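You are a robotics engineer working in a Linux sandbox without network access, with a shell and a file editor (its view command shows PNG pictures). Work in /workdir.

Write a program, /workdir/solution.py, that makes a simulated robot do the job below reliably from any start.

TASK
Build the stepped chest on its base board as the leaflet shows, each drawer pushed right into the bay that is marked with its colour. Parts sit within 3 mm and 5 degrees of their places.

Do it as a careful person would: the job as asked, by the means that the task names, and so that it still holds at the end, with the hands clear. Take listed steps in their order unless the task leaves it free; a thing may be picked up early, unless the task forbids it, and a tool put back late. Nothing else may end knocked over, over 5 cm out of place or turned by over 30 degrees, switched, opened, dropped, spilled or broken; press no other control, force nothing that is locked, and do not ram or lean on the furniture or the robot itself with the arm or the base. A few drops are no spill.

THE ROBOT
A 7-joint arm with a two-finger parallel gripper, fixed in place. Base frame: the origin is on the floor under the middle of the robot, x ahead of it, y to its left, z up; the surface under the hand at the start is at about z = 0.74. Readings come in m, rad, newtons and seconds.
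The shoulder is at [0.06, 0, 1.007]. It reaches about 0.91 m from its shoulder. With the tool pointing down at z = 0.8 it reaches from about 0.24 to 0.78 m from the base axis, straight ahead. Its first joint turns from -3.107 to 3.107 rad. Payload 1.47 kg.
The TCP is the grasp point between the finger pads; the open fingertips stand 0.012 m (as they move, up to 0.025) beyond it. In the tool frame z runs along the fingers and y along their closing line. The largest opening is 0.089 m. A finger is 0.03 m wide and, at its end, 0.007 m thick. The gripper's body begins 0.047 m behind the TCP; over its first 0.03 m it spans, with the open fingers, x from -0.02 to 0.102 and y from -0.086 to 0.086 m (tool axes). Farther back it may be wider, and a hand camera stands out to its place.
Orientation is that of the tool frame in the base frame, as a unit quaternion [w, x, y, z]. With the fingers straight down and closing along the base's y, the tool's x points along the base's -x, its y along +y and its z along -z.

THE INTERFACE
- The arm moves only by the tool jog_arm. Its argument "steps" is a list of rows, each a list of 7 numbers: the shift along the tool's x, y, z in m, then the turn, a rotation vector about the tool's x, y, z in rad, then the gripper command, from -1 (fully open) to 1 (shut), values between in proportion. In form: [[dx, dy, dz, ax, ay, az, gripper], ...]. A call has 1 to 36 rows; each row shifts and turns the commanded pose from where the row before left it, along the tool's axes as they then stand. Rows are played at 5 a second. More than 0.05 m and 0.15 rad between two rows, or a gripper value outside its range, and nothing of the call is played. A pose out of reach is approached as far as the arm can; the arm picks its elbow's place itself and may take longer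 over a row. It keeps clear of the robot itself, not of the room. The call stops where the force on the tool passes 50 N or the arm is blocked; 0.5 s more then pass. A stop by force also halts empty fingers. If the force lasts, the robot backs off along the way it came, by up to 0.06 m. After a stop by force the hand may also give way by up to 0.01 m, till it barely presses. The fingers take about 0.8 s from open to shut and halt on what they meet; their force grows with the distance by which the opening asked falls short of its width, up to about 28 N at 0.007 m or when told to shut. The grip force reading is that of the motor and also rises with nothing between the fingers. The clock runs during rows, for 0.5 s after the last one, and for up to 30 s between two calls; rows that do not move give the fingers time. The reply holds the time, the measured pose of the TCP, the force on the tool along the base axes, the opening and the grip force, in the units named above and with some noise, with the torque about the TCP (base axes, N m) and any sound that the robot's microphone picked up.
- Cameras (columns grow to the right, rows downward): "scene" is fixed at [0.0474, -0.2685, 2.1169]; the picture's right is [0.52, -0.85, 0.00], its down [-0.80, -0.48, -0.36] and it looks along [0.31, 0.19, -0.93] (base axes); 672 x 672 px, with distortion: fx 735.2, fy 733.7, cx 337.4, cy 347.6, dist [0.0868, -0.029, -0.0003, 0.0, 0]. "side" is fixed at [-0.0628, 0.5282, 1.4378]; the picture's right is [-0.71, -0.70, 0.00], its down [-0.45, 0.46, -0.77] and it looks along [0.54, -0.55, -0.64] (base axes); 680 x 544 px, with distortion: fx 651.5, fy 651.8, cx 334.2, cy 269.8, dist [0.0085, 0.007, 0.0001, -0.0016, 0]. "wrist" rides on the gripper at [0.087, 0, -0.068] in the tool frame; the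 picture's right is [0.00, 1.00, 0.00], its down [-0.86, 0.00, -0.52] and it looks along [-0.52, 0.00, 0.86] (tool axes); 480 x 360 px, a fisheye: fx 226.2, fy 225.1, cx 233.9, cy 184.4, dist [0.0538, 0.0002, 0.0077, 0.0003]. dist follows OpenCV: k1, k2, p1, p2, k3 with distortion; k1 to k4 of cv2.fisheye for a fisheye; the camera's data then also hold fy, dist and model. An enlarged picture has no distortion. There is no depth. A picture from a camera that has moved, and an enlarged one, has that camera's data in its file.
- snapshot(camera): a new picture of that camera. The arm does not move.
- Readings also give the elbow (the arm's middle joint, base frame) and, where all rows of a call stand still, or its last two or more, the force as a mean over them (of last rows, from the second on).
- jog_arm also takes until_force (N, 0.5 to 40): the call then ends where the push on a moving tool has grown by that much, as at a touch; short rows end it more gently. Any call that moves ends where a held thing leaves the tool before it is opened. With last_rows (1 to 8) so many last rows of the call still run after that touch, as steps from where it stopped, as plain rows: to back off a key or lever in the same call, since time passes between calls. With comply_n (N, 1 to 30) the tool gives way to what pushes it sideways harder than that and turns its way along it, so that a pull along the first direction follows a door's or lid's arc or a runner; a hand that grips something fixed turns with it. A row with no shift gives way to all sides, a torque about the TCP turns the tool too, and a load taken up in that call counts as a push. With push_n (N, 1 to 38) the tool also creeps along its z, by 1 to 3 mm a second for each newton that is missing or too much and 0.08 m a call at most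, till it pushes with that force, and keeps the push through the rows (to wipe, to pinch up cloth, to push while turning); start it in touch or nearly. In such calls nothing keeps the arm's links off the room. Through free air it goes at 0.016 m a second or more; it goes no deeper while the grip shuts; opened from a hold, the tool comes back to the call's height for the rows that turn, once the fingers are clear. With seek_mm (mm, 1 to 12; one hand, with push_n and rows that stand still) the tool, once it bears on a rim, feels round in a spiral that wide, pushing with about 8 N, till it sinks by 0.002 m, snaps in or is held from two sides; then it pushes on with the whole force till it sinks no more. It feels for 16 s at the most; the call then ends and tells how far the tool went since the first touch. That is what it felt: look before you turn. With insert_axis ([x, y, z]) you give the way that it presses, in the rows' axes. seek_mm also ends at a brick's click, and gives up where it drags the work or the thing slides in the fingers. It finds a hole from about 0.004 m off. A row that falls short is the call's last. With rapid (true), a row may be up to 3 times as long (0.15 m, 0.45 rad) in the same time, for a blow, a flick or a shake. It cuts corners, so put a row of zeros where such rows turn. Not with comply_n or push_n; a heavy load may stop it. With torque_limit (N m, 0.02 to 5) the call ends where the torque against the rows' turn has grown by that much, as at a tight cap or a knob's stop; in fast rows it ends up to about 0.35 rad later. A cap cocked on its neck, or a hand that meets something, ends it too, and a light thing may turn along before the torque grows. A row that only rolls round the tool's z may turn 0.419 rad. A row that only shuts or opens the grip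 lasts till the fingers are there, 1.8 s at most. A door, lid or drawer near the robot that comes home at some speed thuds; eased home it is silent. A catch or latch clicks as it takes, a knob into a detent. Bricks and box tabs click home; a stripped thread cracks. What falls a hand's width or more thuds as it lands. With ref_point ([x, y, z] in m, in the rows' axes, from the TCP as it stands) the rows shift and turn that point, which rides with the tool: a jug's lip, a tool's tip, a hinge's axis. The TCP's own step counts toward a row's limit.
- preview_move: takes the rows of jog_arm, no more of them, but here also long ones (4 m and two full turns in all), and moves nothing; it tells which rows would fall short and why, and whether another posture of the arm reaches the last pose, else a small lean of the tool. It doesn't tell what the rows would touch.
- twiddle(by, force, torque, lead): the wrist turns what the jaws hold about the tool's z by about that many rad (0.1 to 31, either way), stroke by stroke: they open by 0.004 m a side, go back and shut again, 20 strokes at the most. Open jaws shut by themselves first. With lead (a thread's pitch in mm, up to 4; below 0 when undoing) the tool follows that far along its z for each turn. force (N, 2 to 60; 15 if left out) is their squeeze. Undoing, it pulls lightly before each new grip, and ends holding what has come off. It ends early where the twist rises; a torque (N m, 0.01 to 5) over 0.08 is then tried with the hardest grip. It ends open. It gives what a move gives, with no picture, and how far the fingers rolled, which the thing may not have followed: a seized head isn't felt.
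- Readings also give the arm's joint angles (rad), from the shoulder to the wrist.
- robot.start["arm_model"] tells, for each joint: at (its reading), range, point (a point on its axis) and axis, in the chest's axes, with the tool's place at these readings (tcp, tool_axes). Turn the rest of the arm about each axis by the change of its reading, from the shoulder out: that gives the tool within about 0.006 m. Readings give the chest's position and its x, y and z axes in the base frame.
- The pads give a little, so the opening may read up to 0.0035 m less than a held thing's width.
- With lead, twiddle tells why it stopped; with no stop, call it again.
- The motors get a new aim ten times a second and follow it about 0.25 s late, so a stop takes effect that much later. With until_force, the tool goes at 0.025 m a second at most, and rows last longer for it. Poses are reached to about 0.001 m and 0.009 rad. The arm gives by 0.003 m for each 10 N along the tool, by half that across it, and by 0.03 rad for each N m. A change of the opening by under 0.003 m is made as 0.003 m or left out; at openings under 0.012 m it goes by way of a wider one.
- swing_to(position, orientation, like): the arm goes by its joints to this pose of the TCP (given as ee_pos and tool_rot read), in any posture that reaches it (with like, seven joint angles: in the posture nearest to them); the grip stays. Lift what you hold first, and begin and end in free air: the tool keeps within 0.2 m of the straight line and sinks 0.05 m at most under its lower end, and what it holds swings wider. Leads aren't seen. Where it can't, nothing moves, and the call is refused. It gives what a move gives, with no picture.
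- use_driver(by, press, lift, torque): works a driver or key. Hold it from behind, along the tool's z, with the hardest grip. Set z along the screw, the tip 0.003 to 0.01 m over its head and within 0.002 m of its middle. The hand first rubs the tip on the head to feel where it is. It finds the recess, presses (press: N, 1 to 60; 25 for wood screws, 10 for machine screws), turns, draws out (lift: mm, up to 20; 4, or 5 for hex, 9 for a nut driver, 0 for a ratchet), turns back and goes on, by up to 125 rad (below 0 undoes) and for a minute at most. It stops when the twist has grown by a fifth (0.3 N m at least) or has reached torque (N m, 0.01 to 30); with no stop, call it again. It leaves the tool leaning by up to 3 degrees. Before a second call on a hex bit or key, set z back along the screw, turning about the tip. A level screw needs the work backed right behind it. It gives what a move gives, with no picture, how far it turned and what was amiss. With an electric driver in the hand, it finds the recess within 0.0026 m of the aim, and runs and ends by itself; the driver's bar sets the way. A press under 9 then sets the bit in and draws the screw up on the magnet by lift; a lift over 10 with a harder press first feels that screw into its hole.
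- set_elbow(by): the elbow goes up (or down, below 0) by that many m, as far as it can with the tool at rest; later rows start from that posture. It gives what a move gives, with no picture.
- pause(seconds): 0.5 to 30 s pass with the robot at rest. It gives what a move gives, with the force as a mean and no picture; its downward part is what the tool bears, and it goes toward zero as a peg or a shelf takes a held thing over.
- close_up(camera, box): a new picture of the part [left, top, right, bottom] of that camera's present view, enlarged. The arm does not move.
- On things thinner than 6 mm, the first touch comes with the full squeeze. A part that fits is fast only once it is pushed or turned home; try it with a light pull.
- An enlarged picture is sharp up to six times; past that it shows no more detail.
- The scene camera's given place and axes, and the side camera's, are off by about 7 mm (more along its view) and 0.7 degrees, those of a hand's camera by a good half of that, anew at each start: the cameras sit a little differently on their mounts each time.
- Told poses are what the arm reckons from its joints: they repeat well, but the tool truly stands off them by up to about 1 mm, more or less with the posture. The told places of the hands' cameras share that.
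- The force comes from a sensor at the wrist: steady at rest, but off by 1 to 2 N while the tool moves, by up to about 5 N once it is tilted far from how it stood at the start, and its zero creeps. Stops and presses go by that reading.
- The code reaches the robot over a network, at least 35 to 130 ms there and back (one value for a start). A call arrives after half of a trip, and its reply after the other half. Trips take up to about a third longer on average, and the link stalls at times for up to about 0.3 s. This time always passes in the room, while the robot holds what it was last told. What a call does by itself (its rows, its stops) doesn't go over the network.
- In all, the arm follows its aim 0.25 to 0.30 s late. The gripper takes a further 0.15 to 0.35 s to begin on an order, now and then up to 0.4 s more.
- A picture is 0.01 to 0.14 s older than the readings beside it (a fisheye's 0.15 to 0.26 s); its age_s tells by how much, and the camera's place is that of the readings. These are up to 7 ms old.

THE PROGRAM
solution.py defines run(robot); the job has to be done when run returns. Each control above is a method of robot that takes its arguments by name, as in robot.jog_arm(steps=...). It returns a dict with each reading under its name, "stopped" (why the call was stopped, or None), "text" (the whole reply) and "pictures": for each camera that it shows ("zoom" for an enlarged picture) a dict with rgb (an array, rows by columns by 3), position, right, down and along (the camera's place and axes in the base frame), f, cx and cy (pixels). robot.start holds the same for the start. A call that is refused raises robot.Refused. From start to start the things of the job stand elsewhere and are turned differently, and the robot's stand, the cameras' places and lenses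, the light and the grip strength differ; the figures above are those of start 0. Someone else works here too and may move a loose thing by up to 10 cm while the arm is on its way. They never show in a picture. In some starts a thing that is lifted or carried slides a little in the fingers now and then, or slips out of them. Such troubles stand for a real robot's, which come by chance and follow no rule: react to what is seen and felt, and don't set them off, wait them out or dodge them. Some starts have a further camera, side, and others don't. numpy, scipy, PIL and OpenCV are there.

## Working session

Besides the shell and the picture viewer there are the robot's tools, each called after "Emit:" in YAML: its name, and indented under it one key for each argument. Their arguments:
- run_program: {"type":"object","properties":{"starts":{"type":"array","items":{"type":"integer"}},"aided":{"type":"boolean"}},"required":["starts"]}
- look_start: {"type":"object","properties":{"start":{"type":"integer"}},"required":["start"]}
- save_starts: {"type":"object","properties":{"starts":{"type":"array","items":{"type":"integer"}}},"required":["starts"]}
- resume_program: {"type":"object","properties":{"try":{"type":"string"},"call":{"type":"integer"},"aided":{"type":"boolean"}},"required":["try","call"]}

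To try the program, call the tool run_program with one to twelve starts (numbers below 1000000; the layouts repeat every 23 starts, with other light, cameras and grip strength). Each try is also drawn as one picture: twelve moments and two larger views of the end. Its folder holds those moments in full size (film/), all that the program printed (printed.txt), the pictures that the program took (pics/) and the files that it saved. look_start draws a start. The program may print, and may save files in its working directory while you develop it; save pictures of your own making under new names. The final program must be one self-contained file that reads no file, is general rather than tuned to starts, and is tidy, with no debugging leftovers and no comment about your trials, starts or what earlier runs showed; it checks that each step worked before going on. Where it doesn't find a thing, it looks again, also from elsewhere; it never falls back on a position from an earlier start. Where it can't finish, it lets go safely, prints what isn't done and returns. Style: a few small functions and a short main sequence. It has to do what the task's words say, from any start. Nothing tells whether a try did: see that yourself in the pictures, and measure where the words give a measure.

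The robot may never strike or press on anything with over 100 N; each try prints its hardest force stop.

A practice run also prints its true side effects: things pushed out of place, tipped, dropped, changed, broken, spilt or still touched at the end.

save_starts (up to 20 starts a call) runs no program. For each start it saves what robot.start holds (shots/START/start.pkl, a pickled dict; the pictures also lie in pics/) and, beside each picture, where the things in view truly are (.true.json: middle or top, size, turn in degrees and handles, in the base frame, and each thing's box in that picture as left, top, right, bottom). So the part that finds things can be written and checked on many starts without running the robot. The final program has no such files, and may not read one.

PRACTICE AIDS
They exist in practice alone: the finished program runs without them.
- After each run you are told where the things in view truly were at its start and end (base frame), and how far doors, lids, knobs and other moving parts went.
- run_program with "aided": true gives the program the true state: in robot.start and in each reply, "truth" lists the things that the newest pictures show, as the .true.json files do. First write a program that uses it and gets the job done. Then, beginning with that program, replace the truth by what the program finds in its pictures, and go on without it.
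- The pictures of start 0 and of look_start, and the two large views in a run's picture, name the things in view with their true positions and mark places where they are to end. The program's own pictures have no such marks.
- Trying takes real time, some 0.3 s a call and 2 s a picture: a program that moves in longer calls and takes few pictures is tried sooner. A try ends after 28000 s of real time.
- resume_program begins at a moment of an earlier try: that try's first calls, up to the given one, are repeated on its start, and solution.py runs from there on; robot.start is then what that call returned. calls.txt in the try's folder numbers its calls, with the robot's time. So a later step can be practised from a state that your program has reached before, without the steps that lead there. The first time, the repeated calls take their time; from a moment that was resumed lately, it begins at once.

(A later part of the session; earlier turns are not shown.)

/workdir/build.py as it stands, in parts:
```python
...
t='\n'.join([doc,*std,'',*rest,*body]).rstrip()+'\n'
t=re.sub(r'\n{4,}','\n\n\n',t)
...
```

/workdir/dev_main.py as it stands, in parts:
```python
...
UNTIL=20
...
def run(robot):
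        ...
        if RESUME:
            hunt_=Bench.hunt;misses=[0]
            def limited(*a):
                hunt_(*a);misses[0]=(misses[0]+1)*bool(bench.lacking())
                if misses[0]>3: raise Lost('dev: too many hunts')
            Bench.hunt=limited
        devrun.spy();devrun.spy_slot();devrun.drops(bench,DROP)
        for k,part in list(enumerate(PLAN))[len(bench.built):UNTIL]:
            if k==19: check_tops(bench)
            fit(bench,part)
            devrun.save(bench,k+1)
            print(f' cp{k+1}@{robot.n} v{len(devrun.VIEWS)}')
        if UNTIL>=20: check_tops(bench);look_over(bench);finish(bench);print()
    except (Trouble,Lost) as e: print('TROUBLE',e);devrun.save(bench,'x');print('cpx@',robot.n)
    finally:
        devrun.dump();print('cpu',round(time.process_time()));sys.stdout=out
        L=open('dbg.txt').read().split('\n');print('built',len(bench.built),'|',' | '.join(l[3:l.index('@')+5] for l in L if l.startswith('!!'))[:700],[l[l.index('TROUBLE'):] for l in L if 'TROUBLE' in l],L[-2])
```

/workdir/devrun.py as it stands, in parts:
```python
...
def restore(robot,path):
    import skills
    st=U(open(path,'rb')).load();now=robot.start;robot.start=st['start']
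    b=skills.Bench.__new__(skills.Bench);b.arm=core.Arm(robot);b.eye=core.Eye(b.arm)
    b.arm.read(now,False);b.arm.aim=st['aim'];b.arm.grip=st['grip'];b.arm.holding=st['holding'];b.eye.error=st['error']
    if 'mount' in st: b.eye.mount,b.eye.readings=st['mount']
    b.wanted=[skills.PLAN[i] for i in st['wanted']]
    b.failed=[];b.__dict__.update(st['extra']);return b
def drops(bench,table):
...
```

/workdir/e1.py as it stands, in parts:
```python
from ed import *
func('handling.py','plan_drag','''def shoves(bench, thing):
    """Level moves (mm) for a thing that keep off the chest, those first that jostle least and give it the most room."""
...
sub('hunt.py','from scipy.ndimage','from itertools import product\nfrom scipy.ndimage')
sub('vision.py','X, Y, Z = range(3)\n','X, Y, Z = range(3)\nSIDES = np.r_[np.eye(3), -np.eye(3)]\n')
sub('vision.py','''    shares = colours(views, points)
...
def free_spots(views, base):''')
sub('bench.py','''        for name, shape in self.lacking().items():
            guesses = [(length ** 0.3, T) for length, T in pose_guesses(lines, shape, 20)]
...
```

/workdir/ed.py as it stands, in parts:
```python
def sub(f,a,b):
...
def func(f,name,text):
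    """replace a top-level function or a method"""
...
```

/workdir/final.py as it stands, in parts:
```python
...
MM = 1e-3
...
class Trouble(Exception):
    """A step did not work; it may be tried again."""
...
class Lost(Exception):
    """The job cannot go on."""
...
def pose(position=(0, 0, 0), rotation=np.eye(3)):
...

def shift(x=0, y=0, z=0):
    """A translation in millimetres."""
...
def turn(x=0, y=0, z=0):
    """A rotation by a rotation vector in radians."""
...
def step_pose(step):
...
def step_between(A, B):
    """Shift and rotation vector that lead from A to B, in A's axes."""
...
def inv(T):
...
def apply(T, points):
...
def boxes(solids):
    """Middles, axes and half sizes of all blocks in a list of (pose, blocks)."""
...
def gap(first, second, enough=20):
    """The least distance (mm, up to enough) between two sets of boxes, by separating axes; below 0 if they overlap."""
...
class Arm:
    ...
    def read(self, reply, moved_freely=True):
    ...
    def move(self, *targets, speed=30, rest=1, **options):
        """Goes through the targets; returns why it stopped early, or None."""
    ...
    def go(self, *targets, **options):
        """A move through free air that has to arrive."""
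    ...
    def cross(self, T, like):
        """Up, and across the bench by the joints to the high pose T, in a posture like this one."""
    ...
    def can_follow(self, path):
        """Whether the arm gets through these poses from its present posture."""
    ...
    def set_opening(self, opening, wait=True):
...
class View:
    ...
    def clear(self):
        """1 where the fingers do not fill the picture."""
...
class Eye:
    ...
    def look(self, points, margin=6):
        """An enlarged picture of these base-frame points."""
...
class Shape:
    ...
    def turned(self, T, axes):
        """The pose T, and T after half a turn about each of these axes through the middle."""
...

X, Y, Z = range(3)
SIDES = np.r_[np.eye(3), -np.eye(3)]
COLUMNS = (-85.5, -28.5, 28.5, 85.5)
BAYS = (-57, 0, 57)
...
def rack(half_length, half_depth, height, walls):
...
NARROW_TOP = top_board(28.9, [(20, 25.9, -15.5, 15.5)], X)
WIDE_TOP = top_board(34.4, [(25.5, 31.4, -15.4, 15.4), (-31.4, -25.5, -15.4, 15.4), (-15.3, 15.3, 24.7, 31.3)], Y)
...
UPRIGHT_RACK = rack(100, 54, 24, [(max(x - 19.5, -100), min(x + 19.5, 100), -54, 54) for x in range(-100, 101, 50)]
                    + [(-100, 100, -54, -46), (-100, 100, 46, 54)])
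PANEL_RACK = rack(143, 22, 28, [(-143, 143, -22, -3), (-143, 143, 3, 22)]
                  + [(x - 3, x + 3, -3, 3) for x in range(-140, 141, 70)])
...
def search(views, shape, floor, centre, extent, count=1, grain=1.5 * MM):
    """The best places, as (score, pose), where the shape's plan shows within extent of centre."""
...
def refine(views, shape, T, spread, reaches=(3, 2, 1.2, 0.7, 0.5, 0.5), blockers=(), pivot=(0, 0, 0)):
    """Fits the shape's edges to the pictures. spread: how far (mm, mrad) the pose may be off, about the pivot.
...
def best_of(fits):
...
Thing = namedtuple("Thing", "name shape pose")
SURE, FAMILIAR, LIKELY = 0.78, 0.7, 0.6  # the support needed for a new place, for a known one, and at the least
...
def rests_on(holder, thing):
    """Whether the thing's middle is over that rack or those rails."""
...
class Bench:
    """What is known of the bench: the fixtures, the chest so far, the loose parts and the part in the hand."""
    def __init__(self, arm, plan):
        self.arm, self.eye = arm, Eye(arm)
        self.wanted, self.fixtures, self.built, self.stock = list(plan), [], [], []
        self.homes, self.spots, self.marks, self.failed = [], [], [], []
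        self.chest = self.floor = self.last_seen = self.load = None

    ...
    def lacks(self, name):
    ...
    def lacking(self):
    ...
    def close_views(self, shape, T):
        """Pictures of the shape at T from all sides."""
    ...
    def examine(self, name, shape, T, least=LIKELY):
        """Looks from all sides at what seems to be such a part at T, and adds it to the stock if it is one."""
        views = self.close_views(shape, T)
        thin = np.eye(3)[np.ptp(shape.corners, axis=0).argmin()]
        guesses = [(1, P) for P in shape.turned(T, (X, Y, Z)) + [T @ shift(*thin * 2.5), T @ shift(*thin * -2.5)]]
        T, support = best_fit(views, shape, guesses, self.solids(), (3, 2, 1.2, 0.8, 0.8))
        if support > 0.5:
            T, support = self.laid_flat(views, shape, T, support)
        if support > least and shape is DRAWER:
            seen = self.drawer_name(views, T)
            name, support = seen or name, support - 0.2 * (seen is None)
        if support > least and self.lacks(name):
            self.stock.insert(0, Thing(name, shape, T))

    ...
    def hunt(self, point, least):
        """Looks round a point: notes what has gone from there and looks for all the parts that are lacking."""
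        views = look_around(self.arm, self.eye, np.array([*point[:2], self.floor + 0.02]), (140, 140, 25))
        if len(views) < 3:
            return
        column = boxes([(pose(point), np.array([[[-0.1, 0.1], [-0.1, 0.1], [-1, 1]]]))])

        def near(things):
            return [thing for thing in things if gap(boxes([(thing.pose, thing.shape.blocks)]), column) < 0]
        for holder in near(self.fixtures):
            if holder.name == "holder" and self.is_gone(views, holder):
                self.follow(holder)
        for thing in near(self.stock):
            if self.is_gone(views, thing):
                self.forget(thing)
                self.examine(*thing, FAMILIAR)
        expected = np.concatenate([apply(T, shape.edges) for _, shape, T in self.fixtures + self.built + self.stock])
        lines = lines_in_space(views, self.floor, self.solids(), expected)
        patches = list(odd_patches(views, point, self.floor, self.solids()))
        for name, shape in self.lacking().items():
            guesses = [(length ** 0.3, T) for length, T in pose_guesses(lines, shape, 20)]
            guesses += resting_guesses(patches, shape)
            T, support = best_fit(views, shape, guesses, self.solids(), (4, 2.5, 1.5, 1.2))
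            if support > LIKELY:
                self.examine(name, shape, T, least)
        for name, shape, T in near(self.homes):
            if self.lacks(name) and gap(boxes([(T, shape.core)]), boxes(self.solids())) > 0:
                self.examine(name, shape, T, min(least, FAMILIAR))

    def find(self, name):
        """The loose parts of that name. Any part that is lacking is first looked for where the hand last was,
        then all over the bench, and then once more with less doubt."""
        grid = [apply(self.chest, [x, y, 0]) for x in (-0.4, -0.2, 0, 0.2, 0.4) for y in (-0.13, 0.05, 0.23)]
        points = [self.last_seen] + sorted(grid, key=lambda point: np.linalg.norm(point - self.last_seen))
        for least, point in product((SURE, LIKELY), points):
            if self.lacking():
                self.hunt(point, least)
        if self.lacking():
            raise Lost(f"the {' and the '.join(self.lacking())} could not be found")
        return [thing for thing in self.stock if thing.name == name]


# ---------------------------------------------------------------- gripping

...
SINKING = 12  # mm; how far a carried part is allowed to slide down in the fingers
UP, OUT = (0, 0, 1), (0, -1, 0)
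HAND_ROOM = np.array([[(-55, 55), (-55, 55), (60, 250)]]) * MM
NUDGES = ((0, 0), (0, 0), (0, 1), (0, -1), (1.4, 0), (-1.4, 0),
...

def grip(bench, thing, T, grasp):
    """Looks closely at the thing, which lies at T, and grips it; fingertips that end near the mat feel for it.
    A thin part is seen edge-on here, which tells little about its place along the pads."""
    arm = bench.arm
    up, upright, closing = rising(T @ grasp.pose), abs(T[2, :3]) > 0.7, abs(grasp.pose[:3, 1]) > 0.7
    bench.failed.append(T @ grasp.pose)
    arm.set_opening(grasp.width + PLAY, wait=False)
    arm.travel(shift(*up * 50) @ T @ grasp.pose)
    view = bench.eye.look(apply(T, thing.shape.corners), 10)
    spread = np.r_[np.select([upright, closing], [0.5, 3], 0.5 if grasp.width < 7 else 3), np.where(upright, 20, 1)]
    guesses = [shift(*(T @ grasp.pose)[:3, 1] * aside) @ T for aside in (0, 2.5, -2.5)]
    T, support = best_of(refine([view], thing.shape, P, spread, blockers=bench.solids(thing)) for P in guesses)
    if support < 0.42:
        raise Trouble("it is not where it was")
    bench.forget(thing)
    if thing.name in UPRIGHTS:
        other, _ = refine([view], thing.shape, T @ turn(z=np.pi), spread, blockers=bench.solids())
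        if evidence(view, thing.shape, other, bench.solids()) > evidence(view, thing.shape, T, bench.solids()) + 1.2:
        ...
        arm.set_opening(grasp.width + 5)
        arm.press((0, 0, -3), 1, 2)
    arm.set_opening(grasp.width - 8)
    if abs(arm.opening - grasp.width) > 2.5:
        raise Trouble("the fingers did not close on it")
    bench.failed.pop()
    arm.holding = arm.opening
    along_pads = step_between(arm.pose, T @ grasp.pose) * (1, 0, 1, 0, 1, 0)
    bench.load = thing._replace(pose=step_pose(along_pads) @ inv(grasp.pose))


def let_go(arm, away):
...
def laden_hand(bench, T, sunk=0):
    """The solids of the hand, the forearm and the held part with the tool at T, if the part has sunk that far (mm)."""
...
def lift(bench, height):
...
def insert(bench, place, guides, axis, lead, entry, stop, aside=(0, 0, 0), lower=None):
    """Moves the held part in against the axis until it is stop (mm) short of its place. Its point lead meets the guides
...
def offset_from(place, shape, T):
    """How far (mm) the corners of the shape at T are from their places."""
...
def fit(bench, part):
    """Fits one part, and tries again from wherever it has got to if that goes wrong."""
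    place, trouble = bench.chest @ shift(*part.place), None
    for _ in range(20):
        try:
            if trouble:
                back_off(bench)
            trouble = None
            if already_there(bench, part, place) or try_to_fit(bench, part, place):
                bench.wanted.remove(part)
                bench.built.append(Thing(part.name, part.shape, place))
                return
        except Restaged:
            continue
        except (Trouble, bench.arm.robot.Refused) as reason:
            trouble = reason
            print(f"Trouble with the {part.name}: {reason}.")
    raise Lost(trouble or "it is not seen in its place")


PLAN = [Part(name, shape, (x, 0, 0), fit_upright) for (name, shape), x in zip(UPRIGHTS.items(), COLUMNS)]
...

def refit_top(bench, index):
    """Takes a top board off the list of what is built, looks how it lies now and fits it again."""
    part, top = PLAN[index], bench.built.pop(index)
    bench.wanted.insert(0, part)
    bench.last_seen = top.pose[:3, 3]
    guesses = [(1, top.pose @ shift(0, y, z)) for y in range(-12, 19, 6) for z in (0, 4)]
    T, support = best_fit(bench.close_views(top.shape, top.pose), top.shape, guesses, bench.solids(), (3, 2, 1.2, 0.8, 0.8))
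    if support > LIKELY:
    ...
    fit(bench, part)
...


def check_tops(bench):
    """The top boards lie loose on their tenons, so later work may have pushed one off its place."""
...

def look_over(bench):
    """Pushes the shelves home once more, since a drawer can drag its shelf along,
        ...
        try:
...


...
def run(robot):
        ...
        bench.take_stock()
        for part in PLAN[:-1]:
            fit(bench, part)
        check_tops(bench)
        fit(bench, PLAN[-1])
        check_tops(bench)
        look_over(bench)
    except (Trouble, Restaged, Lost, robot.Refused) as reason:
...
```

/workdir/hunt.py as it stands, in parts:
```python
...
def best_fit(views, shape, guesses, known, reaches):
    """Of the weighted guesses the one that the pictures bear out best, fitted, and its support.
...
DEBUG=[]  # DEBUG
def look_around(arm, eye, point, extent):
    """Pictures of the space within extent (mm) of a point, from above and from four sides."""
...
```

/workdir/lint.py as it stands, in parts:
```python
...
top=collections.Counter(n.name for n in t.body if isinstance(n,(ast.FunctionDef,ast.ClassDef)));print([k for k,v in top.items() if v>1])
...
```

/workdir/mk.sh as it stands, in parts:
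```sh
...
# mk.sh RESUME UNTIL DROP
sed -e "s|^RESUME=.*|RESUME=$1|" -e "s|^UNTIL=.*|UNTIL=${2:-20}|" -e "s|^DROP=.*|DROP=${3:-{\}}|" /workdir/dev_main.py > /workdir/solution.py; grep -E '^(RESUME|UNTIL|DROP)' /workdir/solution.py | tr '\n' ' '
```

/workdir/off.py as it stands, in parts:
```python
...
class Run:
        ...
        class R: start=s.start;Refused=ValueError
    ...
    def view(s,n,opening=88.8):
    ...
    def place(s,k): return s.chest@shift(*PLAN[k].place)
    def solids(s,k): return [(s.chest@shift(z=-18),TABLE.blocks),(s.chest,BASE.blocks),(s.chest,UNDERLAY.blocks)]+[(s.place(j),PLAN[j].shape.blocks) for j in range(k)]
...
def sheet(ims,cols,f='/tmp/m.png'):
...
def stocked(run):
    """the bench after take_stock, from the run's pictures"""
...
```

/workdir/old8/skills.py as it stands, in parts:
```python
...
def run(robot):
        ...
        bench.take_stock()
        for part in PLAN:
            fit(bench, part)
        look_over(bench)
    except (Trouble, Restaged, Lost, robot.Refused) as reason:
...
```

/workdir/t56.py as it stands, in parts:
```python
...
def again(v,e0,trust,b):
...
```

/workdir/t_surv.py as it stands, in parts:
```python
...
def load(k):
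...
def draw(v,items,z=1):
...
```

View /tmp/m.png

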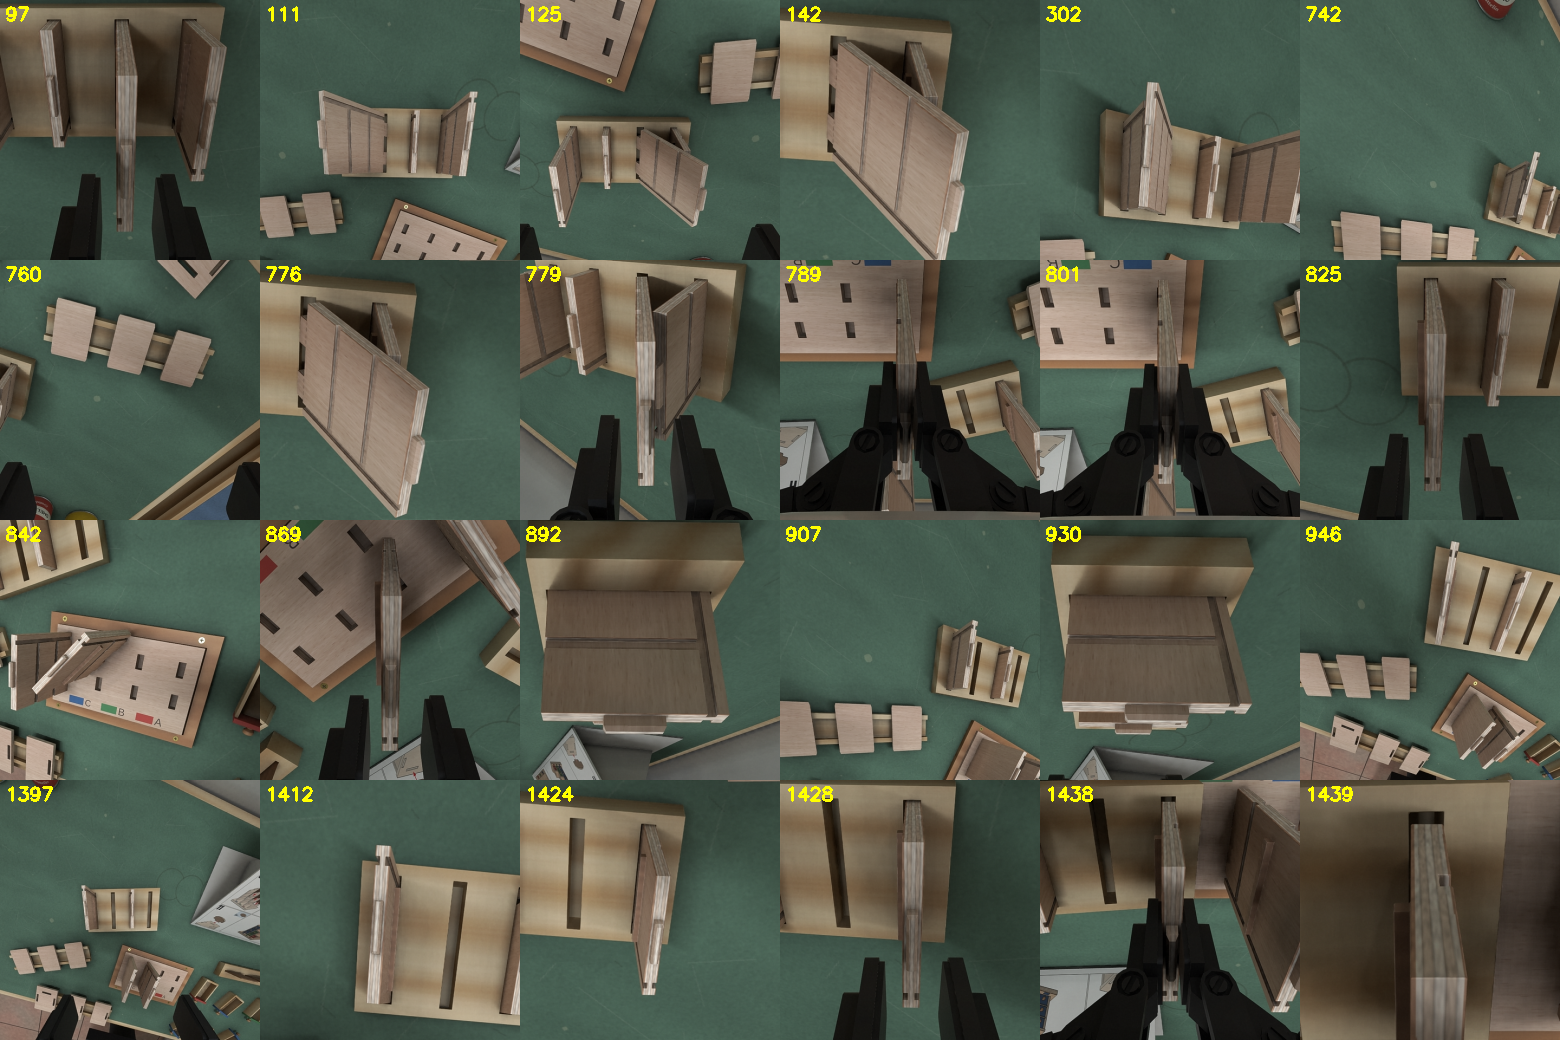

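```bash
cd /workdir; cat > t104.py <<'EOF'
from off import *
import hunt as H
from multiprocessing import Pool
def one(k):
    run=f'090_start{k}';R=Run(run);out=[]
    built=[Thing(p.name,p.shape,R.place(j)) for j,p in enumerate(PLAN)]
    # groups of five high views aimed at the chest's middle
    tgt=apply(R.chest,[0,0,.09]);hit=[]
    for n in R.ns[40:]:
        p=json.load(open(f'runs/{run}/pics/{n:03d}_zoom.json'));d=tgt-p['position'];a=np.array(p['along'])
        if p['position'][2]>1.08 and np.linalg.norm(d-a*(d@a))<.022 and 900<p['f']*1.0/1*1<99999: hit.append((n,p['f']))
    ns=[n for n,_ in hit];groups=[];i=0
    idx={n:j for j,n in enumerate(R.ns)}
    while i+4<len(ns):
        if idx[ns[i+4]]-idx[ns[i]]==4: groups.append(ns[i:i+5]);i+=5
        else: i+=1
    return k,groups,[round(f) for _,f in hit[:5]],R.ns[-1]
if __name__=='__main__':
    for r in Pool(4).map(one,[75,84,85,87,88,89,90,92,93,109,114]): print(r)
EOF
nproc; time python3 t104.py 2>&1 | cut -c1-250
```

```text
2
(75, [], [], 1397)
(84, [], [], 872)
(85, [], [], 841)
(87, [], [], 820)
(88, [], [1300], 989)
(89, [], [1460, 1465], 1427)
(90, [], [1366], 1296)
(92, [], [], 898)
(93, [], [1444], 841)
(109, [], [1451, 1456], 2411)
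(114, [], [], 904)
real	0m50.685s
user	1m35.293s
sys	0m3.627s
```

```bash
cd /workdir; cat > t104.py <<'EOF'
from off import *
import hunt as H
from multiprocessing import Pool
def stands(R,point):
    out=[];R.arm.travel=lambda T:out.append((T@R.eye.mount)[:3,3]);R.eye.look=lambda *a:None
    look_around(R.arm,R.eye,point,(1,1,1));return np.array(out)
def groups(R,point):
    S=stands(R,point);P=np.array([json.load(open(f'runs/{R.run}/pics/{n:03d}_zoom.json'))['position'] for n in R.ns])
    return [R.ns[i:i+5] for i in range(len(P)-4) if abs(P[i:i+5]-S).max()<.003]
def one(k):
    R=Run(f'090_start{k}');G=groups(R,apply(R.chest,[0,0,.09]));txt=f'{k}'
    for g,n in zip(G,(19,20)):
        views=[R.view(i) for i in g];txt+=f' | {g[0]}'
        for j in (7,8,9):
            sh,pl=PLAN[j].shape,R.place(j)
            T,s=refine(views,sh,pl,(1,1,2,20,20,20),(2,1.2,.7,.7),R.solids(n));txt+=f' {s:.2f}/{offset_from(pl,sh,T):.1f}'
    G=groups(R,apply(R.place(9),WIDE_TOP.middle))
    for g in G[:1]:
        views=[R.view(i) for i in g];sol=R.solids(20);del sol[3+9];H.DEBUG.clear()
        T,s=best_fit(views,WIDE_TOP,[(1,R.place(9))],sol,(3,2,1.2,.8,.8));txt+=f' refit {g[0]} {np.round(H.DEBUG[0][1],2)} {H.DEBUG[0][2]}'
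        txt+=' plain %.2f'%refine(views,WIDE_TOP,R.place(9),(4,4,4,80,80,80),(3,2,1.2,.8,.8),sol,WIDE_TOP.middle)[1]
    return txt
if __name__=='__main__':
    for r in Pool(2).map(one,[75,84,85,87,88,89,90,92,93,109,114]): print(r)
EOF
time python3 t104.py 2>&1 | cut -c1-250
```

```text
75 | 760 0.93/1.3 0.95/1.8 0.97/1.4 | 805 0.87/1.4 0.87/1.9 0.79/1.8 refit 820 0.57 (np.float64(-7.671199362350791), np.float64(4.671199362350791)) plain 0.91
84 | 784 0.91/1.6 0.92/1.2 0.93/1.3 | 825 0.97/1.8 0.97/1.4 0.93/1.7
85 | 751 0.88/0.9 0.87/1.7 0.96/1.4 | 798 0.92/1.9 0.93/1.9 0.93/1.8
87 | 732 0.96/1.2 0.89/2.0 0.91/1.6 | 777 0.95/1.4 0.95/1.7 0.91/1.6
88 | 844 0.79/0.8 0.79/1.7 0.86/1.4 | 915 0.78/0.9 0.90/1.4 0.75/1.0 refit 946 0.59 (np.float64(-7.720011858690178), np.float64(4.2483313596308)) plain 0.90
89 | 740 0.78/1.4 0.81/1.5 0.81/1.8 | 829 0.77/1.5 0.83/1.5 0.81/1.5 refit 788 0.46 (np.float64(-7.689518953028121), np.float64(4.213589125672878)) plain 0.77
90 | 678 0.91/1.5 0.94/1.9 0.98/1.5 | 719 0.86/1.2 0.83/1.7 0.80/1.3 refit 749 0.51 (np.float64(-8.286602800816315), np.float64(5.286602800816316)) plain 0.90
92 | 799 0.91/1.2 0.93/1.7 0.99/1.5 | 840 0.85/1.2 0.95/1.9 0.90/1.6
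93 | 722 0.96/0.3 0.97/1.2 0.99/0.7 | 767 0.76/0.5 0.82/1.1 0.84/1.0
109 | 1673 0.69/1.1 0.74/1.3 0.79/1.0 | 1808 0.64/1.4 0.59/0.8 0.77/1.3 refit 1719 0.43 (np.float64(-8.394648937873358), np.float64(5.394648937873355)) plain 0.83
114 | 809 0.91/1.5 0.91/2.0 0.94/1.2 | 861 0.92/1.2 0.95/1.7 0.95/1.5
real	0m7.763s
user	0m12.636s
sys	0m0.252s
```

```bash
cd /workdir; cat > t105.py <<'EOF'
from t104 import *
def one(k):
    R=Run(f'090_start{k}');txt=f'{k}';G0=groups(R,apply(R.chest,[0,0,.09]))
    for j in (7,8,9):
        sh,pl=PLAN[j].shape,R.place(j)
        for g in [g for g in groups(R,apply(pl,sh.middle)) if g[0]>G0[0][0]][:2]:
            views=[R.view(i) for i in g];sol=R.solids(19 if g[0]<G0[1][0] else 20);del sol[3+j]
            fits=[refine(views,sh,pl@shift(0,y,z),(4,4,4,80,80,80),(3,2,1.2,.8,.8),sol,sh.middle) for y in range(-12,19,6) for z in (0,4)]
            a=max([s for T,s in fits if offset_from(pl,sh,T)<3.5],default=0);b=max([s for T,s in fits if offset_from(pl,sh,T)>=3.5],default=0)
            txt+=f' | {j}@{g[0]} {a:.2f} {b:.2f}'
    return txt
if __name__=='__main__':
    for r in Pool(2).map(one,[75,84,85,87,88,89,90,92,93,109,114]): print(r)
EOF
time python3 t105.py 2>&1 | cut -c1-250
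cat > t106.py <<'EOF'
from off import *
import hunt as H,bench as B,devrun
run='090_start94';R=Run(run);st=stocked(run)
b=Bench(R.arm,PLAN);b.__dict__.update(st);b.eye=R.eye
def feed(n0):
    it=iter([n for n in R.ns if n>=n0])
    def la(arm,eye,point,extent):
        ns=[next(it) for _ in range(5)];print(f'[{ns[0]}]',end=' ');return [R.view(n) for n in ns]
    B.look_around=la
home={t.name:t for t in b.homes}
def rel(th): return th.name,step_between(home[th.name].pose,th.pose)*1e3
if __name__=='__main__':
    print(R.ns[28:70])
    b.stock=[t for t in b.stock if t.name!='tall end upright'];feed(100)
    b.hunt(home['tall end upright'].pose[:3,3],SURE);print(list(b.lacking()))
EOF
python3 t106.py | cut -c1-700
```

```text
75 | 9@820 0.91 0.54 | 9@835 0.91 0.59
84
85
87
88 | 7@859 0.99 0.62 | 7@931 0.90 0.54 | 8@875 0.97 0.71 | 9@946 0.90 0.56
89 | 7@755 0.79 0.60 | 7@844 0.81 0.63 | 8@771 0.86 0.72 | 8@860 0.83 0.67 | 9@788 0.87 0.54 | 9@875 0.78 0.52
90 | 8@734 0.94 0.65 | 9@749 0.90 0.61 | 9@765 0.91 0.62
92 | 7@855 0.97 0.50
93 | 7@782 0.98 0.68 | 8@798 0.82 0.56
109 | 7@1689 0.79 0.63 | 7@1823 0.77 0.69 | 8@1704 0.78 0.60 | 8@1838 0.85 0.62 | 9@1719 0.84 0.61 | 9@1853 0.86 0.59
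114
wide t 0.83 0.96 narrow 0.81 0.69 close 0.79 narrow 0.81 0.76 shelf  0.93 1.00 shelf  0.92 1.00 shelf  0.92 1.00   rack 0.97 0.93 0.85 0.77  rack 0.67 0.91 0.61 0.50  lacks [] spots 33
[73, 78, 79, 80, 81, 82, 87, 88, 89, 90, 91, 97, 111, 115, 118, 121, 125, 128, 132, 135, 138, 142, 145, 149, 152, 155, 159, 163, 166, 169, 172, 176, 180, 183, 186, 189, 193, 196, 199, 203, 206, 209]
[111] gone medium upright [128] exam 0.36 0.35 0.37 0.30 0.33 0.32 [-225.  137.   39.] [0.05, 0.03, -1.0] gone short upright [145] exam 0.82 0.64 0.62 0.68 0.55 0.82 [-133.  167.   17.] [-0.03, -0.01, 1.0] hunt1 0.86 [163] exam 0.70 0.41 0.39 0.65 0.63 0.72 [-214.  138.   66.] [0.54, 0.0, 0.84] hunt1 0.46 [180] exam 0.21 0.18 0.18 0.25 0.23 0.23 [-179.  152.   58.] [0.02, 0.02, 1.0] [196] exam 0.36 0.38 0.35 0.33 0.37 0.38 [-224.  135.   34.] [-0.02, 0.05, -1.0] ['tall end upright', 'medium upright']
real	0m47.290s
user	1m19.138s
sys	0m0.955s
```

```bash
cd /workdir; cat > t107.py <<'EOF'
from t106 import *
from t104 import groups
b.built=[Thing(p.name,p.shape,b.chest@shift(*p.place)) for p in PLAN[:2]];b.wanted=PLAN[2:]
b.stock=[t for t in b.stock if t.name not in('tall end upright','tall inner upright','medium upright')]
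m=home['medium upright'];G=groups(R,apply(m.pose,m.shape.middle));print(G)
ims=[]
for g in [g for g in G if g[0]>800][:3]+[[n for n in R.ns if 1410<n<1426]]:
    feed(g[0]);b.examine(*m,0.3);th=b.stock.pop(0);print(rel(th),[round(e[1],2) for e in H.DEBUG])
    views=[R.view(n) for n in g];print(' tight %.2f'%refine(views,m.shape,m.pose,(1.5,1.5,.5,10,10,10),(3,2,1.2,.8,.8),b.solids())[1])
ims=[draw(v,[(m.shape,m.pose,b.solids(),(0,255,0)),(m.shape,th.pose,b.solids(),(0,0,255))],400) for v in views]
ims+=[draw(R.view(n,w),[(m.shape,m.pose,b.solids(),(0,255,0)),(m.shape,th.pose,b.solids(),(0,0,255))],400) for n,w in ((1428,21),(892,88),(930,88))]
sheet(ims,4)
EOF
python3 t107.py | cut -c1-400
```

```text
[[128, 132, 135, 138, 142], [196, 199, 203, 206, 209], [261, 264, 267, 270, 273], [325, 328, 331, 334, 337], [404, 407, 410, 413, 416], [970, 973, 976, 979, 982], [1031, 1034, 1037, 1040, 1043], [1138, 1141, 1144, 1147, 1150]]
[970] exam 0.39 0.46 0.32 0.32 0.31 0.44 [-224.  136.   38.] [0.01, 0.04, -1.0] ('medium upright', array([  -0.7,    0.4,   78.2, 3107.5,    1.6,   17.3])) [0.39, 0.46, 0.32, 0.32, 0.31, 0.44]
 tight 0.43
[1031] exam 0.46 0.48 0.34 0.34 0.31 0.45 [-225.  135.   39.] [-0.02, 0.04, -1.0] ('medium upright', array([  -0.7,    0.4,   79.6, 3101.8,   -0.2,  -33.4])) [0.46, 0.48, 0.34, 0.34, 0.31, 0.45]
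 tight 0.43
[1138] exam 0.38 0.48 0.34 0.37 0.31 0.45 [-225.  135.   40.] [-0.01, 0.03, -1.0] ('medium upright', array([  -1.2,   -0.3,   80.2, 3118.8,   22.2,  -18.4])) [0.38, 0.48, 0.34, 0.37, 0.31, 0.45]
 tight 0.40
[1412] exam 0.40 0.51 0.34 0.32 0.32 0.48 [-226.  135.   40.] [-0.03, 0.02, -1.0] ('medium upright', array([  -1. ,   -0.2,   80.5, 3124.2,   -4.4,  -37.5])) [0.4, 0.51, 0.34, 0.32, 0.32, 0.48]
 tight 0.45
```

View /tmp/m.png

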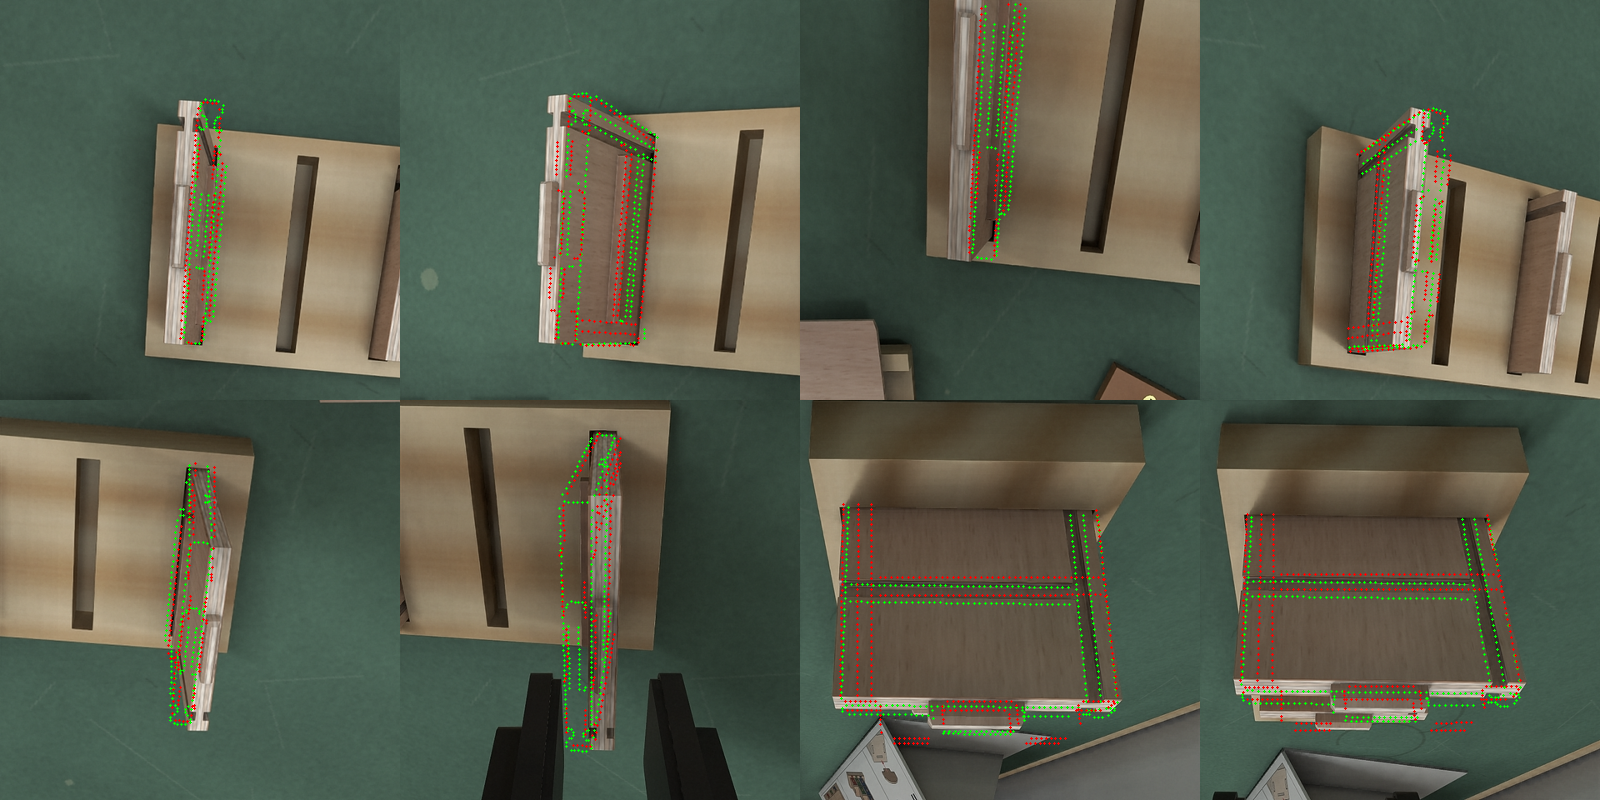

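```bash
cd /workdir; grep -n -B8 -A1 'take' runs/085_start63/trace.txt | sed -n 1,14p | cut -c1-170; cat > t108.py <<'EOF'
import glob,re,numpy as np
D=[]
for f in glob.glob('runs/08[59]*/trace.txt')+glob.glob('runs/07[6-9]*/trace.txt')+glob.glob('runs/08[0-4]*/trace.txt'):
    tare=None;L=open(f).read().split('\n')
    for i,l in enumerate(L):
        m=re.search(r'F\[([^\]]*)\]',l)
        if not m: continue
        F=np.array(m.group(1).split(),float);who=l.split()[2];w=float(re.search(r' w([\d.]+)',l).group(1))
        if who.endswith('grip/travel'): tare=F
        if (who.endswith('/take') or who.endswith('/lift')) and tare is not None: D.append((w,*(F-tare)));tare=None
D=np.array(D)
for lo,hi in ((2,5),(5,7),(7,11),(44,49),(50,55),(55,60),(65,71)):
    d=D[(D[:,0]>lo)&(D[:,0]<=hi)][:,3];print(lo,hi,len(d),np.percentile(d,[0,5,50,95,100]).round(2))
EOF
python3 t108.py
```

```text
1-1 jog_arm travel/cross/rise p[ 337.2  279.1 1069.6] q0.79 -0.29 0.00 2.05 -0.00 1.39 -2.35 w88.8 F[-0.1  0.2 -0.1]   
2-2 swing_to travel/cross/swing p[ 469.    -0.2 1112.9] q-0.02 -0.56 0.01 2.29 0.01 1.00 -0.01 w88.8 F[-0.8 -0.3  0.8]   
3-3 jog_arm calibrate/find_base/travel p[ 468.8    0.1 1112.6] q-0.02 -0.56 0.01 2.29 0.01 1.00 -0.01 w88.8 F[-0.4 -0.1  0.8]   
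4:5 jog_arm run/take_stock/calibrate p[623.3 -34.2 941.6] q-0.19 0.35 0.07 1.67 0.19 1.15 1.39 w88.8 F[-0.2 -0.2 -0.3]   
5:7 jog_arm run/take_stock/calibrate p[404.9  36.1 930. ] q0.10 -0.24 0.28 2.42 -0.44 1.18 2.17 w88.8 F[-0.7  0.4  0.4]   
6:9 jog_arm run/take_stock/calibrate p[457.7 147.  930.3] q0.39 -0.35 -0.01 2.68 -0.52 0.40 0.82 w88.8 F[-0.6 -0.4  1.3]   
7:11 jog_arm run/take_stock/calibrate p[ 457.7 -112.9  931.5] q0.35 -0.52 -0.74 2.73 -0.46 0.37 -0.01 w88.8 F[-0.4 -0.7  0.9]   
8:13 jog_arm run/take_stock/calibrate p[550.7  17.8 948.2] q0.61 0.30 -0.66 1.75 0.18 1.35 -0.10 w88.8 F[-0.4  0.4 -0.4]   
9:15 jog_arm run/take_stock/calibrate p[405.2  -1.2 929.2] q0.73 -0.48 -0.95 2.49 0.12 1.04 -1.80 w88.8 F[ 0.  -0.2 -0.4]   
10:17 jog_arm run/take_stock/calibrate p[623.7  68.3 941.2] q0.86 0.50 -0.82 1.64 0.17 1.17 -1.56 w88.8 F[-0.1  0.1  0.2]   
11-19 jog_arm travel/cross/rise p[ 605.7   66.5 1069. ] q0.75 0.34 -0.79 1.42 0.24 1.48 -1.63 w88.8 F[0.1 0.3 0.5]   
12-20 swing_to travel/cross/swing p[ 424.3  338.9 1112.8] q0.80 -0.16 0.07 1.91 -0.34 1.14 0.98 w88.8 F[-0.3 -0.2  0.5]   
13:21 jog_arm take_stock/survey/travel p[ 425.8  338.7 1111.3] q0.80 -0.15 0.07 1.90 -0.35 1.14 0.99 w88.8 F[-0.1 -0.4  0.7]   
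14-24 swing_to travel/cross/swing p[ 425.    18.9 1112.4] q0.04 -0.72 0.02 2.38 -0.02 1.05 0.07 w88.8 F[-0.4 -0.6  0.8]   Traceback (most recent call last):
  File "/workdir/t108.py", line 13, in <module>
    d=D[(D[:,0]>lo)&(D[:,0]<=hi)][:,3];print(lo,hi,len(d),np.percentile(d,[0,5,50,95,100]).round(2))
         ~^^^^^
IndexError: too many indices for array: array is 1-dimensional, but 2 were indexed
```

```bash
cd /workdir; grep -m3 -B6 -A1 'take/lift\|fit_upright/take ' runs/085_start63/trace.txt | cut -c1-150 | head -18; sed -i "s|who.endswith('grip/travel')|who.endswith('grip/travel') or who.endswith('grip/travel ')|" t108.py; awk '{print $3}' runs/085_start63/trace.txt | sort | uniq -c | sort -rn | grep -i 'grip\|take' | head
```

```text
205 jog_arm take_stock/survey/travel p[ 424.1 -371.9 1111.6] q-0.85 -0.08 -0.08 1.82 0.36 1.15 -1.03 w88.8 F[-0.4 -0.6  1. ]   
208 swing_to travel/cross/swing p[ 548.8  252.6 1069.9] q-0.40 0.50 1.21 1.40 -0.47 1.55 -2.75 w88.8 F[-0.4 -0.6  0.5]   
209 jog_arm grip/travel/dropping p[665.1 310.1 933. ] q0.09 1.00 0.90 0.87 -0.72 1.52 -2.78 w20.8 F[-0.3 -0.3  0.1]   
211 jog_arm take/grip/dropping p[666.  312.  915.2] q0.09 1.01 0.89 0.89 -0.72 1.49 -2.77 w20.8 F[-0.7 -0.4  0.5]   
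212 jog_arm fit_upright/take/grip p[666.5 311.5 882.4] q0.05 1.03 0.88 0.99 -0.73 1.40 -2.75 w20.8 F[-0.6 -0.2  0.2]   
213 jog_arm take/grip/set_opening p[666.6 311.5 882.6] q0.05 1.03 0.88 0.99 -0.73 1.40 -2.75 w8.9 F[-0.7 -0.4  0.6]   
214 jog_arm take/lift/dropping p[666.3 311.4 918. ] q0.08 1.00 0.89 0.91 -0.71 1.48 -2.77 w8.9 F[-0.3 -0.4 -0.4]   
215 every row is in reach
--
235 jog_arm travel/cross/rise p[ 517.2  104.5 1070.7] q-1.40 0.24 1.77 1.77 -0.23 1.42 -2.72 w21.1 F[-0.4 -0.3  0. ]   
236 swing_to travel/cross/swing p[ 580.5  177.  1069.8] q1.28 0.73 -1.51 1.37 0.73 1.68 2.64 w21.1 F[-0.2 -0.6  0.1]   
237 jog_arm grip/travel/dropping p[704.2 218.3 934. ] q0.76 1.08 -1.14 0.85 0.94 1.60 2.77 w21.1 F[-0.3 -0.5  0.4]   
239 jog_arm take/grip/dropping p[702.3 216.4 913.6] q0.81 1.11 -1.19 0.94 0.99 1.57 2.74 w21.1 F[-0.3  0.1  0.1]   
240 jog_arm fit_upright/take/grip p[702.8 216.9 883.5] q0.84 1.14 -1.17 1.00 0.99 1.50 2.72 w21.1 F[-0.1 -0.3  0.3]   
241 jog_arm take/grip/set_opening p[702.5 217.  884.6] q0.84 1.13 -1.17 1.00 0.99 1.50 2.72 w9.2 F[ 0.7 -0.4  2. ]   
242 jog_arm take/lift/dropping p[702.8 217.  919.3] q0.80 1.10 -1.17 0.92 0.96 1.57 2.75 w8.9 F[-0.3 -0.8 -0.4]   
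243 every row is in reach
--
     45 grip/travel/dropping
     22 take/lift/dropping
     22 take/grip/set_opening
     22 take/grip/dropping
      9 take_stock/survey/travel
      7 run/take_stock/calibrate
      6 fit_drawer/take/grip
      5 fit_shelf/take/grip
      4 take_stock/stock_rack/travel
      4 fit_upright/take/grip
```

```bash
cd /workdir; sed -i "s|if who.endswith('grip/travel') or who.endswith('grip/travel '): tare=F|if 'grip/travel' in who: tare=F|; s|(who.endswith('/take') or who.endswith('/lift'))|('take/lift' in who)|" t108.py; python3 t108.py
```

```text
2 5 25 [-0.5  -0.5  -0.3   0.18  0.3 ]
5 7 8 [-0.6  -0.5  -0.05  0.23  0.3 ]
7 11 32 [-0.9 -0.9 -0.5  0.   0.3]
44 49 49 [-0.9  -0.8  -0.4   0.12  0.4 ]
50 55 27 [-0.7  -0.6  -0.2   0.07  0.1 ]
55 60 16 [-0.7 -0.7 -0.3 -0.1 -0.1]
65 71 8 [-0.6  -0.6  -0.35  0.13  0.2 ]
```

```bash
cd /workdir; cat > /tmp/e.py <<'EOF'
import sys;sys.path.insert(0,'/workdir')
from ed import *
# --- tops
s=open('/workdir/skills.py').read()
a,b=s.index('def refit_top('),s.index('def look_over(')
open('/workdir/skills.py','w').write(s[:a]+'''def check_top(bench, index):
    """Looks whether a top board, which lies loose on its tenons, is still in its place; if not, it is fitted again."""
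    _, shape, place = top = bench.built[index]
    views = bench.close_views(shape, place)
    fits = [refine(views, shape, place @ shift(0, y, z), (4, 4, 4, 80, 80, 80), (3, 2, 1.2, 0.8, 0.8), bench.solids(top),
                   shape.middle) for y in range(-12, 19, 6) for z in (0, 4)]
    T, support = best_of(fits)
    print(f"top {support:.2f} {offset_from(place, shape, T):.1f}", end=" ")  # DEBUG
    if any(offset_from(place, shape, P) < 3.5 and seated > max(0.55, support - 0.1) for P, seated in fits):
        return
    print(f"\\n!! refit {index} {support:.2f}", step_between(top.pose, T) / MM, f"@{bench.arm.robot.n}   ", end=" ")  # DEBUG
    print(f"The {top.name} is no longer in its place.")
    del bench.built[index]
    bench.wanted.insert(0, PLAN[index])
    bench.stock += [top._replace(pose=T)] * (support > FAMILIAR)
    bench.last_seen = place[:3, 3]
    fit(bench, PLAN[index])
    bench.built.insert(index, bench.built.pop())


def build(bench, part):
    """Fits the part; after a mishap it also makes sure that no top board has been pushed off."""
    tops = [index for index, thing in enumerate(bench.built) if thing.shape in (NARROW_TOP, WIDE_TOP)]
    if fit(bench, part) > 1:
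        for index in tops:
            check_top(bench, index)


'''+s[b:])
sub('skills.py','''        for part in PLAN[:-1]:
            fit(bench, part)
        check_tops(bench)
        fit(bench, PLAN[-1])
        check_tops(bench)
''','''        for part in PLAN:
            build(bench, part)
''')
sub('skills.py','''    """Fits one part, and tries again from wherever it has got to if that goes wrong."""''','''    """Fits one part, and tries again from wherever it has got to if that goes wrong. Returns the number of attempts."""''')
sub('skills.py','    for _ in range(20):\n','    for attempt in range(1, 21):\n')
sub('skills.py','''                bench.built.append(Thing(part.name, part.shape, place))
                return
''','''                bench.built.append(Thing(part.name, part.shape, place))
                return attempt
''')
sub('dev_main.py','''            if k==19: check_tops(bench)
            fit(bench,part)
''','''            build(bench,part)
''')
sub('dev_main.py',"if UNTIL>=20: check_tops(bench);look_over(bench)","if UNTIL==21: [check_top(bench,i) for i in (7,8,9)]\n        if UNTIL>=20: look_over(bench)")
# --- parts that lean in a slot
sub('bench.py','''        guesses = [(1, P) for P in shape.turned(T, (X, Y, Z)) + [T @ shift(*thin * 2.5), T @ shift(*thin * -2.5)]]
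''','''        guesses = [(1, P) for P in shape.turned(T, (X, Y, Z))]
        guesses += [(1, T @ change) for side in (thin, -thin)
                    for change in (shift(*side * 2.5), turn(*np.cross(side, UP) * 0.12))]
''')
sub('handling.py','UP, OUT = (0, 0, 1), (0, -1, 0)\n','')
sub('vision.py','X, Y, Z = range(3)\n','X, Y, Z = range(3)\nUP, OUT = (0, 0, 1), (0, -1, 0)\n')
sub('bench.py','''                self.examine(name, shape, T, least)
''','''                self.examine(name, shape, T, least if name == self.wanted[0].name else max(least, FAMILIAR))
''')
func('bench.py','find','''
    def find(self, name):
        """The loose parts of that name. Any part that is lacking is looked for where the hand last was and then all over
        the bench; one of that name once more with less doubt. Others may be hidden, and wait till their turn comes."""
        grid = [apply(self.chest, [x, y, 0]) for x in (-0.4, -0.2, 0, 0.2, 0.4) for y in (-0.13, 0.05, 0.23)]
        points = [self.last_seen] + sorted(grid, key=lambda point: np.linalg.norm(point - self.last_seen))
        for least, point in product((SURE, LIKELY), points):
            if self.lacks(name) or least == SURE and set(self.lacking()) - self.sought:
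                self.hunt(point, least)
        self.sought = set(self.lacking())
        if self.lacks(name):
            raise Lost(f"the {name} could not be found")
        return [thing for thing in self.stock if thing.name == name]
''')
sub('bench.py','self.homes, self.spots, self.marks, self.failed = [], [], [], []','self.homes, self.spots, self.marks, self.failed, self.sought = [], [], [], [], set()')
sub('devrun.py','b.failed=[];','b.failed=[];b.sought=set();')
func('handling.py','tip_up','''
def uprighting(bench):
    """Tool poses that stand the held part up about its foot."""
    arm, (_, shape, held) = bench.arm, bench.load
    T = arm.aim @ held
    tilt = Rotation.align_vectors(UP, T[:3, Z])[0].as_rotvec()
    foot = apply(T, [0, 0, shape.corners[:, Z].min()])
    return [pose(foot) @ turn(*tilt * share) @ pose(-foot) @ arm.aim for share in np.linspace(0, 1, 13)]


def lift_out(bench, height, tare):
    """Lifts the held part from where it waits. One that leans in a slot is stood up first, or it would jam there;
    if the hand then bears more than a part's weight over the tare (N), all is put back."""
    arm, thing = bench.arm, bench.load._replace(pose=bench.arm.aim @ bench.load.pose)
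    racks = [rack for rack in bench.fixtures if rack.shape in (UPRIGHT_RACK, PANEL_RACK) and rests_on(rack, thing)]
    if racks and 0.95 < thing.pose[2, Z] < 0.998:
        print(f"straighten {np.arccos(thing.pose[2, Z]):.2f}", end=" ")  # DEBUG
        arm.move(*uprighting(bench)[4::4], speed=3, until_force=6)
    start = arm.aim
    lift(bench, height)
    if tare - arm.reply["force"][Z] > 1.2: print(f"weight {tare - arm.reply['force'][Z]:.1f}", end=" ")  # DEBUG
    if racks and tare - arm.reply["force"][Z] > 1.9:
        arm.move(start, speed=5, until_force=8)
        arm.set_opening(arm.opening + 8)
        raise Trouble("its rack came up with it")


def tip_up(bench):
    """Stands the held upright up with its foot low, since it would droop if it were lifted lying.
    Returns whether there was room for that."""
    arm = bench.arm
    for path in ([shift(z=rise) @ P for P in uprighting(bench)] for rise in (3, 12, 25)):
        if gap(boxes([solid for P in path[1:] for solid in laden_hand(bench, P)]), boxes(bench.solids())) > 1:
            print("tip", round((path[0] - arm.aim)[2, 3] / MM), end=" ")  # DEBUG
            if arm.can_follow(path):
                arm.go(*path, speed=15, rest=0)
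                return True
    print("no tip", end=" ")  # DEBUG
    return False
''')
sub('handling.py','''                grip(bench, thing, T, grasp)
                return lift(bench, height)
''','''                tare = grip(bench, thing, T, grasp)
                return lift_out(bench, height, tare)
''')
sub('handling.py','''    A thin part is seen edge-on here, which tells little about its place along the pads."""''','''    A thin part is seen edge-on here, which tells little about its place along the pads.
    Returns the upward force (N) that the empty hand read there."""''')
sub('handling.py','''    view = bench.eye.look(apply(T, thing.shape.corners), 10)
    spread''','''    view, tare = bench.eye.look(apply(T, thing.shape.corners), 10), arm.reply["force"][Z]
    spread''')
sub('handling.py','''    bench.load = thing._replace(pose=step_pose(along_pads) @ inv(grasp.pose))
''','''    bench.load = thing._replace(pose=step_pose(along_pads) @ inv(grasp.pose))
    return tare
''')
EOF
python3 /tmp/e.py; cat > t109.py <<'EOF'
from t106 import *
m=home['medium upright'];stock=list(b.stock)
b.stock=[t for t in stock if t.name not in('tall end upright','medium upright')]
feed(163);b.examine(*home['tall end upright']._replace(pose=home['tall end upright'].pose@turn(y=-.57)),0.3);print(rel(b.stock[0]))
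feed(196);b.examine(*m,.3);print(rel(b.stock[0]))
b.built=[Thing(p.name,p.shape,b.chest@shift(*p.place)) for p in PLAN[:2]];b.wanted=PLAN[2:]
b.stock=[t for t in stock if t.name not in('tall end upright','tall inner upright','medium upright')]
for n in (970,1031,1138):
    feed(n);b.examine(*m,.3);print(rel(b.stock.pop(0)))
EOF
python3 t109.py; python3 build.py; python3 lint.py | head -3; awk 'length>124' final.py
```

```text
[163] exam 0.42 0.37 0.47 0.46 0.45 0.40 0.16 0.27 [-211.  140.   55.] [-0.54, 0.0, -0.84] ('tall end upright', array([ -66.9,   -0.7,  106.5,   20.4, 2574.1,    2.6]))
[196] exam -0.07 0.10 -0.09 0.20 -0.08 0.41 0.18 -0.60 [-228.  135.   39.] [0.12, -0.01, 0.99] ('medium upright', array([   1.2,   -0.3,    2.2,  -11.3, -124.1,   -4.1]))
[970] exam 0.39 0.46 0.32 0.32 0.31 0.71 0.44 0.24 [-228.  134.   40.] [0.1, -0.01, 1.0] ('medium upright', array([ -0.5,  -1. ,   2.7,  -8.2, -99.8,   6.5]))
[1031] exam 0.46 0.48 0.34 0.34 0.31 0.72 0.45 0.26 [-228.  134.   40.] [0.1, -0.01, 1.0] ('medium upright', array([  -0.2,   -1.3,    3. ,   -9.9, -101.2,    7.9]))
[1138] exam 0.38 0.48 0.34 0.37 0.31 0.69 0.45 0.26 [-228.  134.   40.] [0.1, -0.01, 0.99] ('medium upright', array([  -0.3,   -0.9,    2.6,   -7.3, -102. ,    3.7]))
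2117 lines
undefined ['reason', 'refusal']
unused ['__init__', '_']
[]
```

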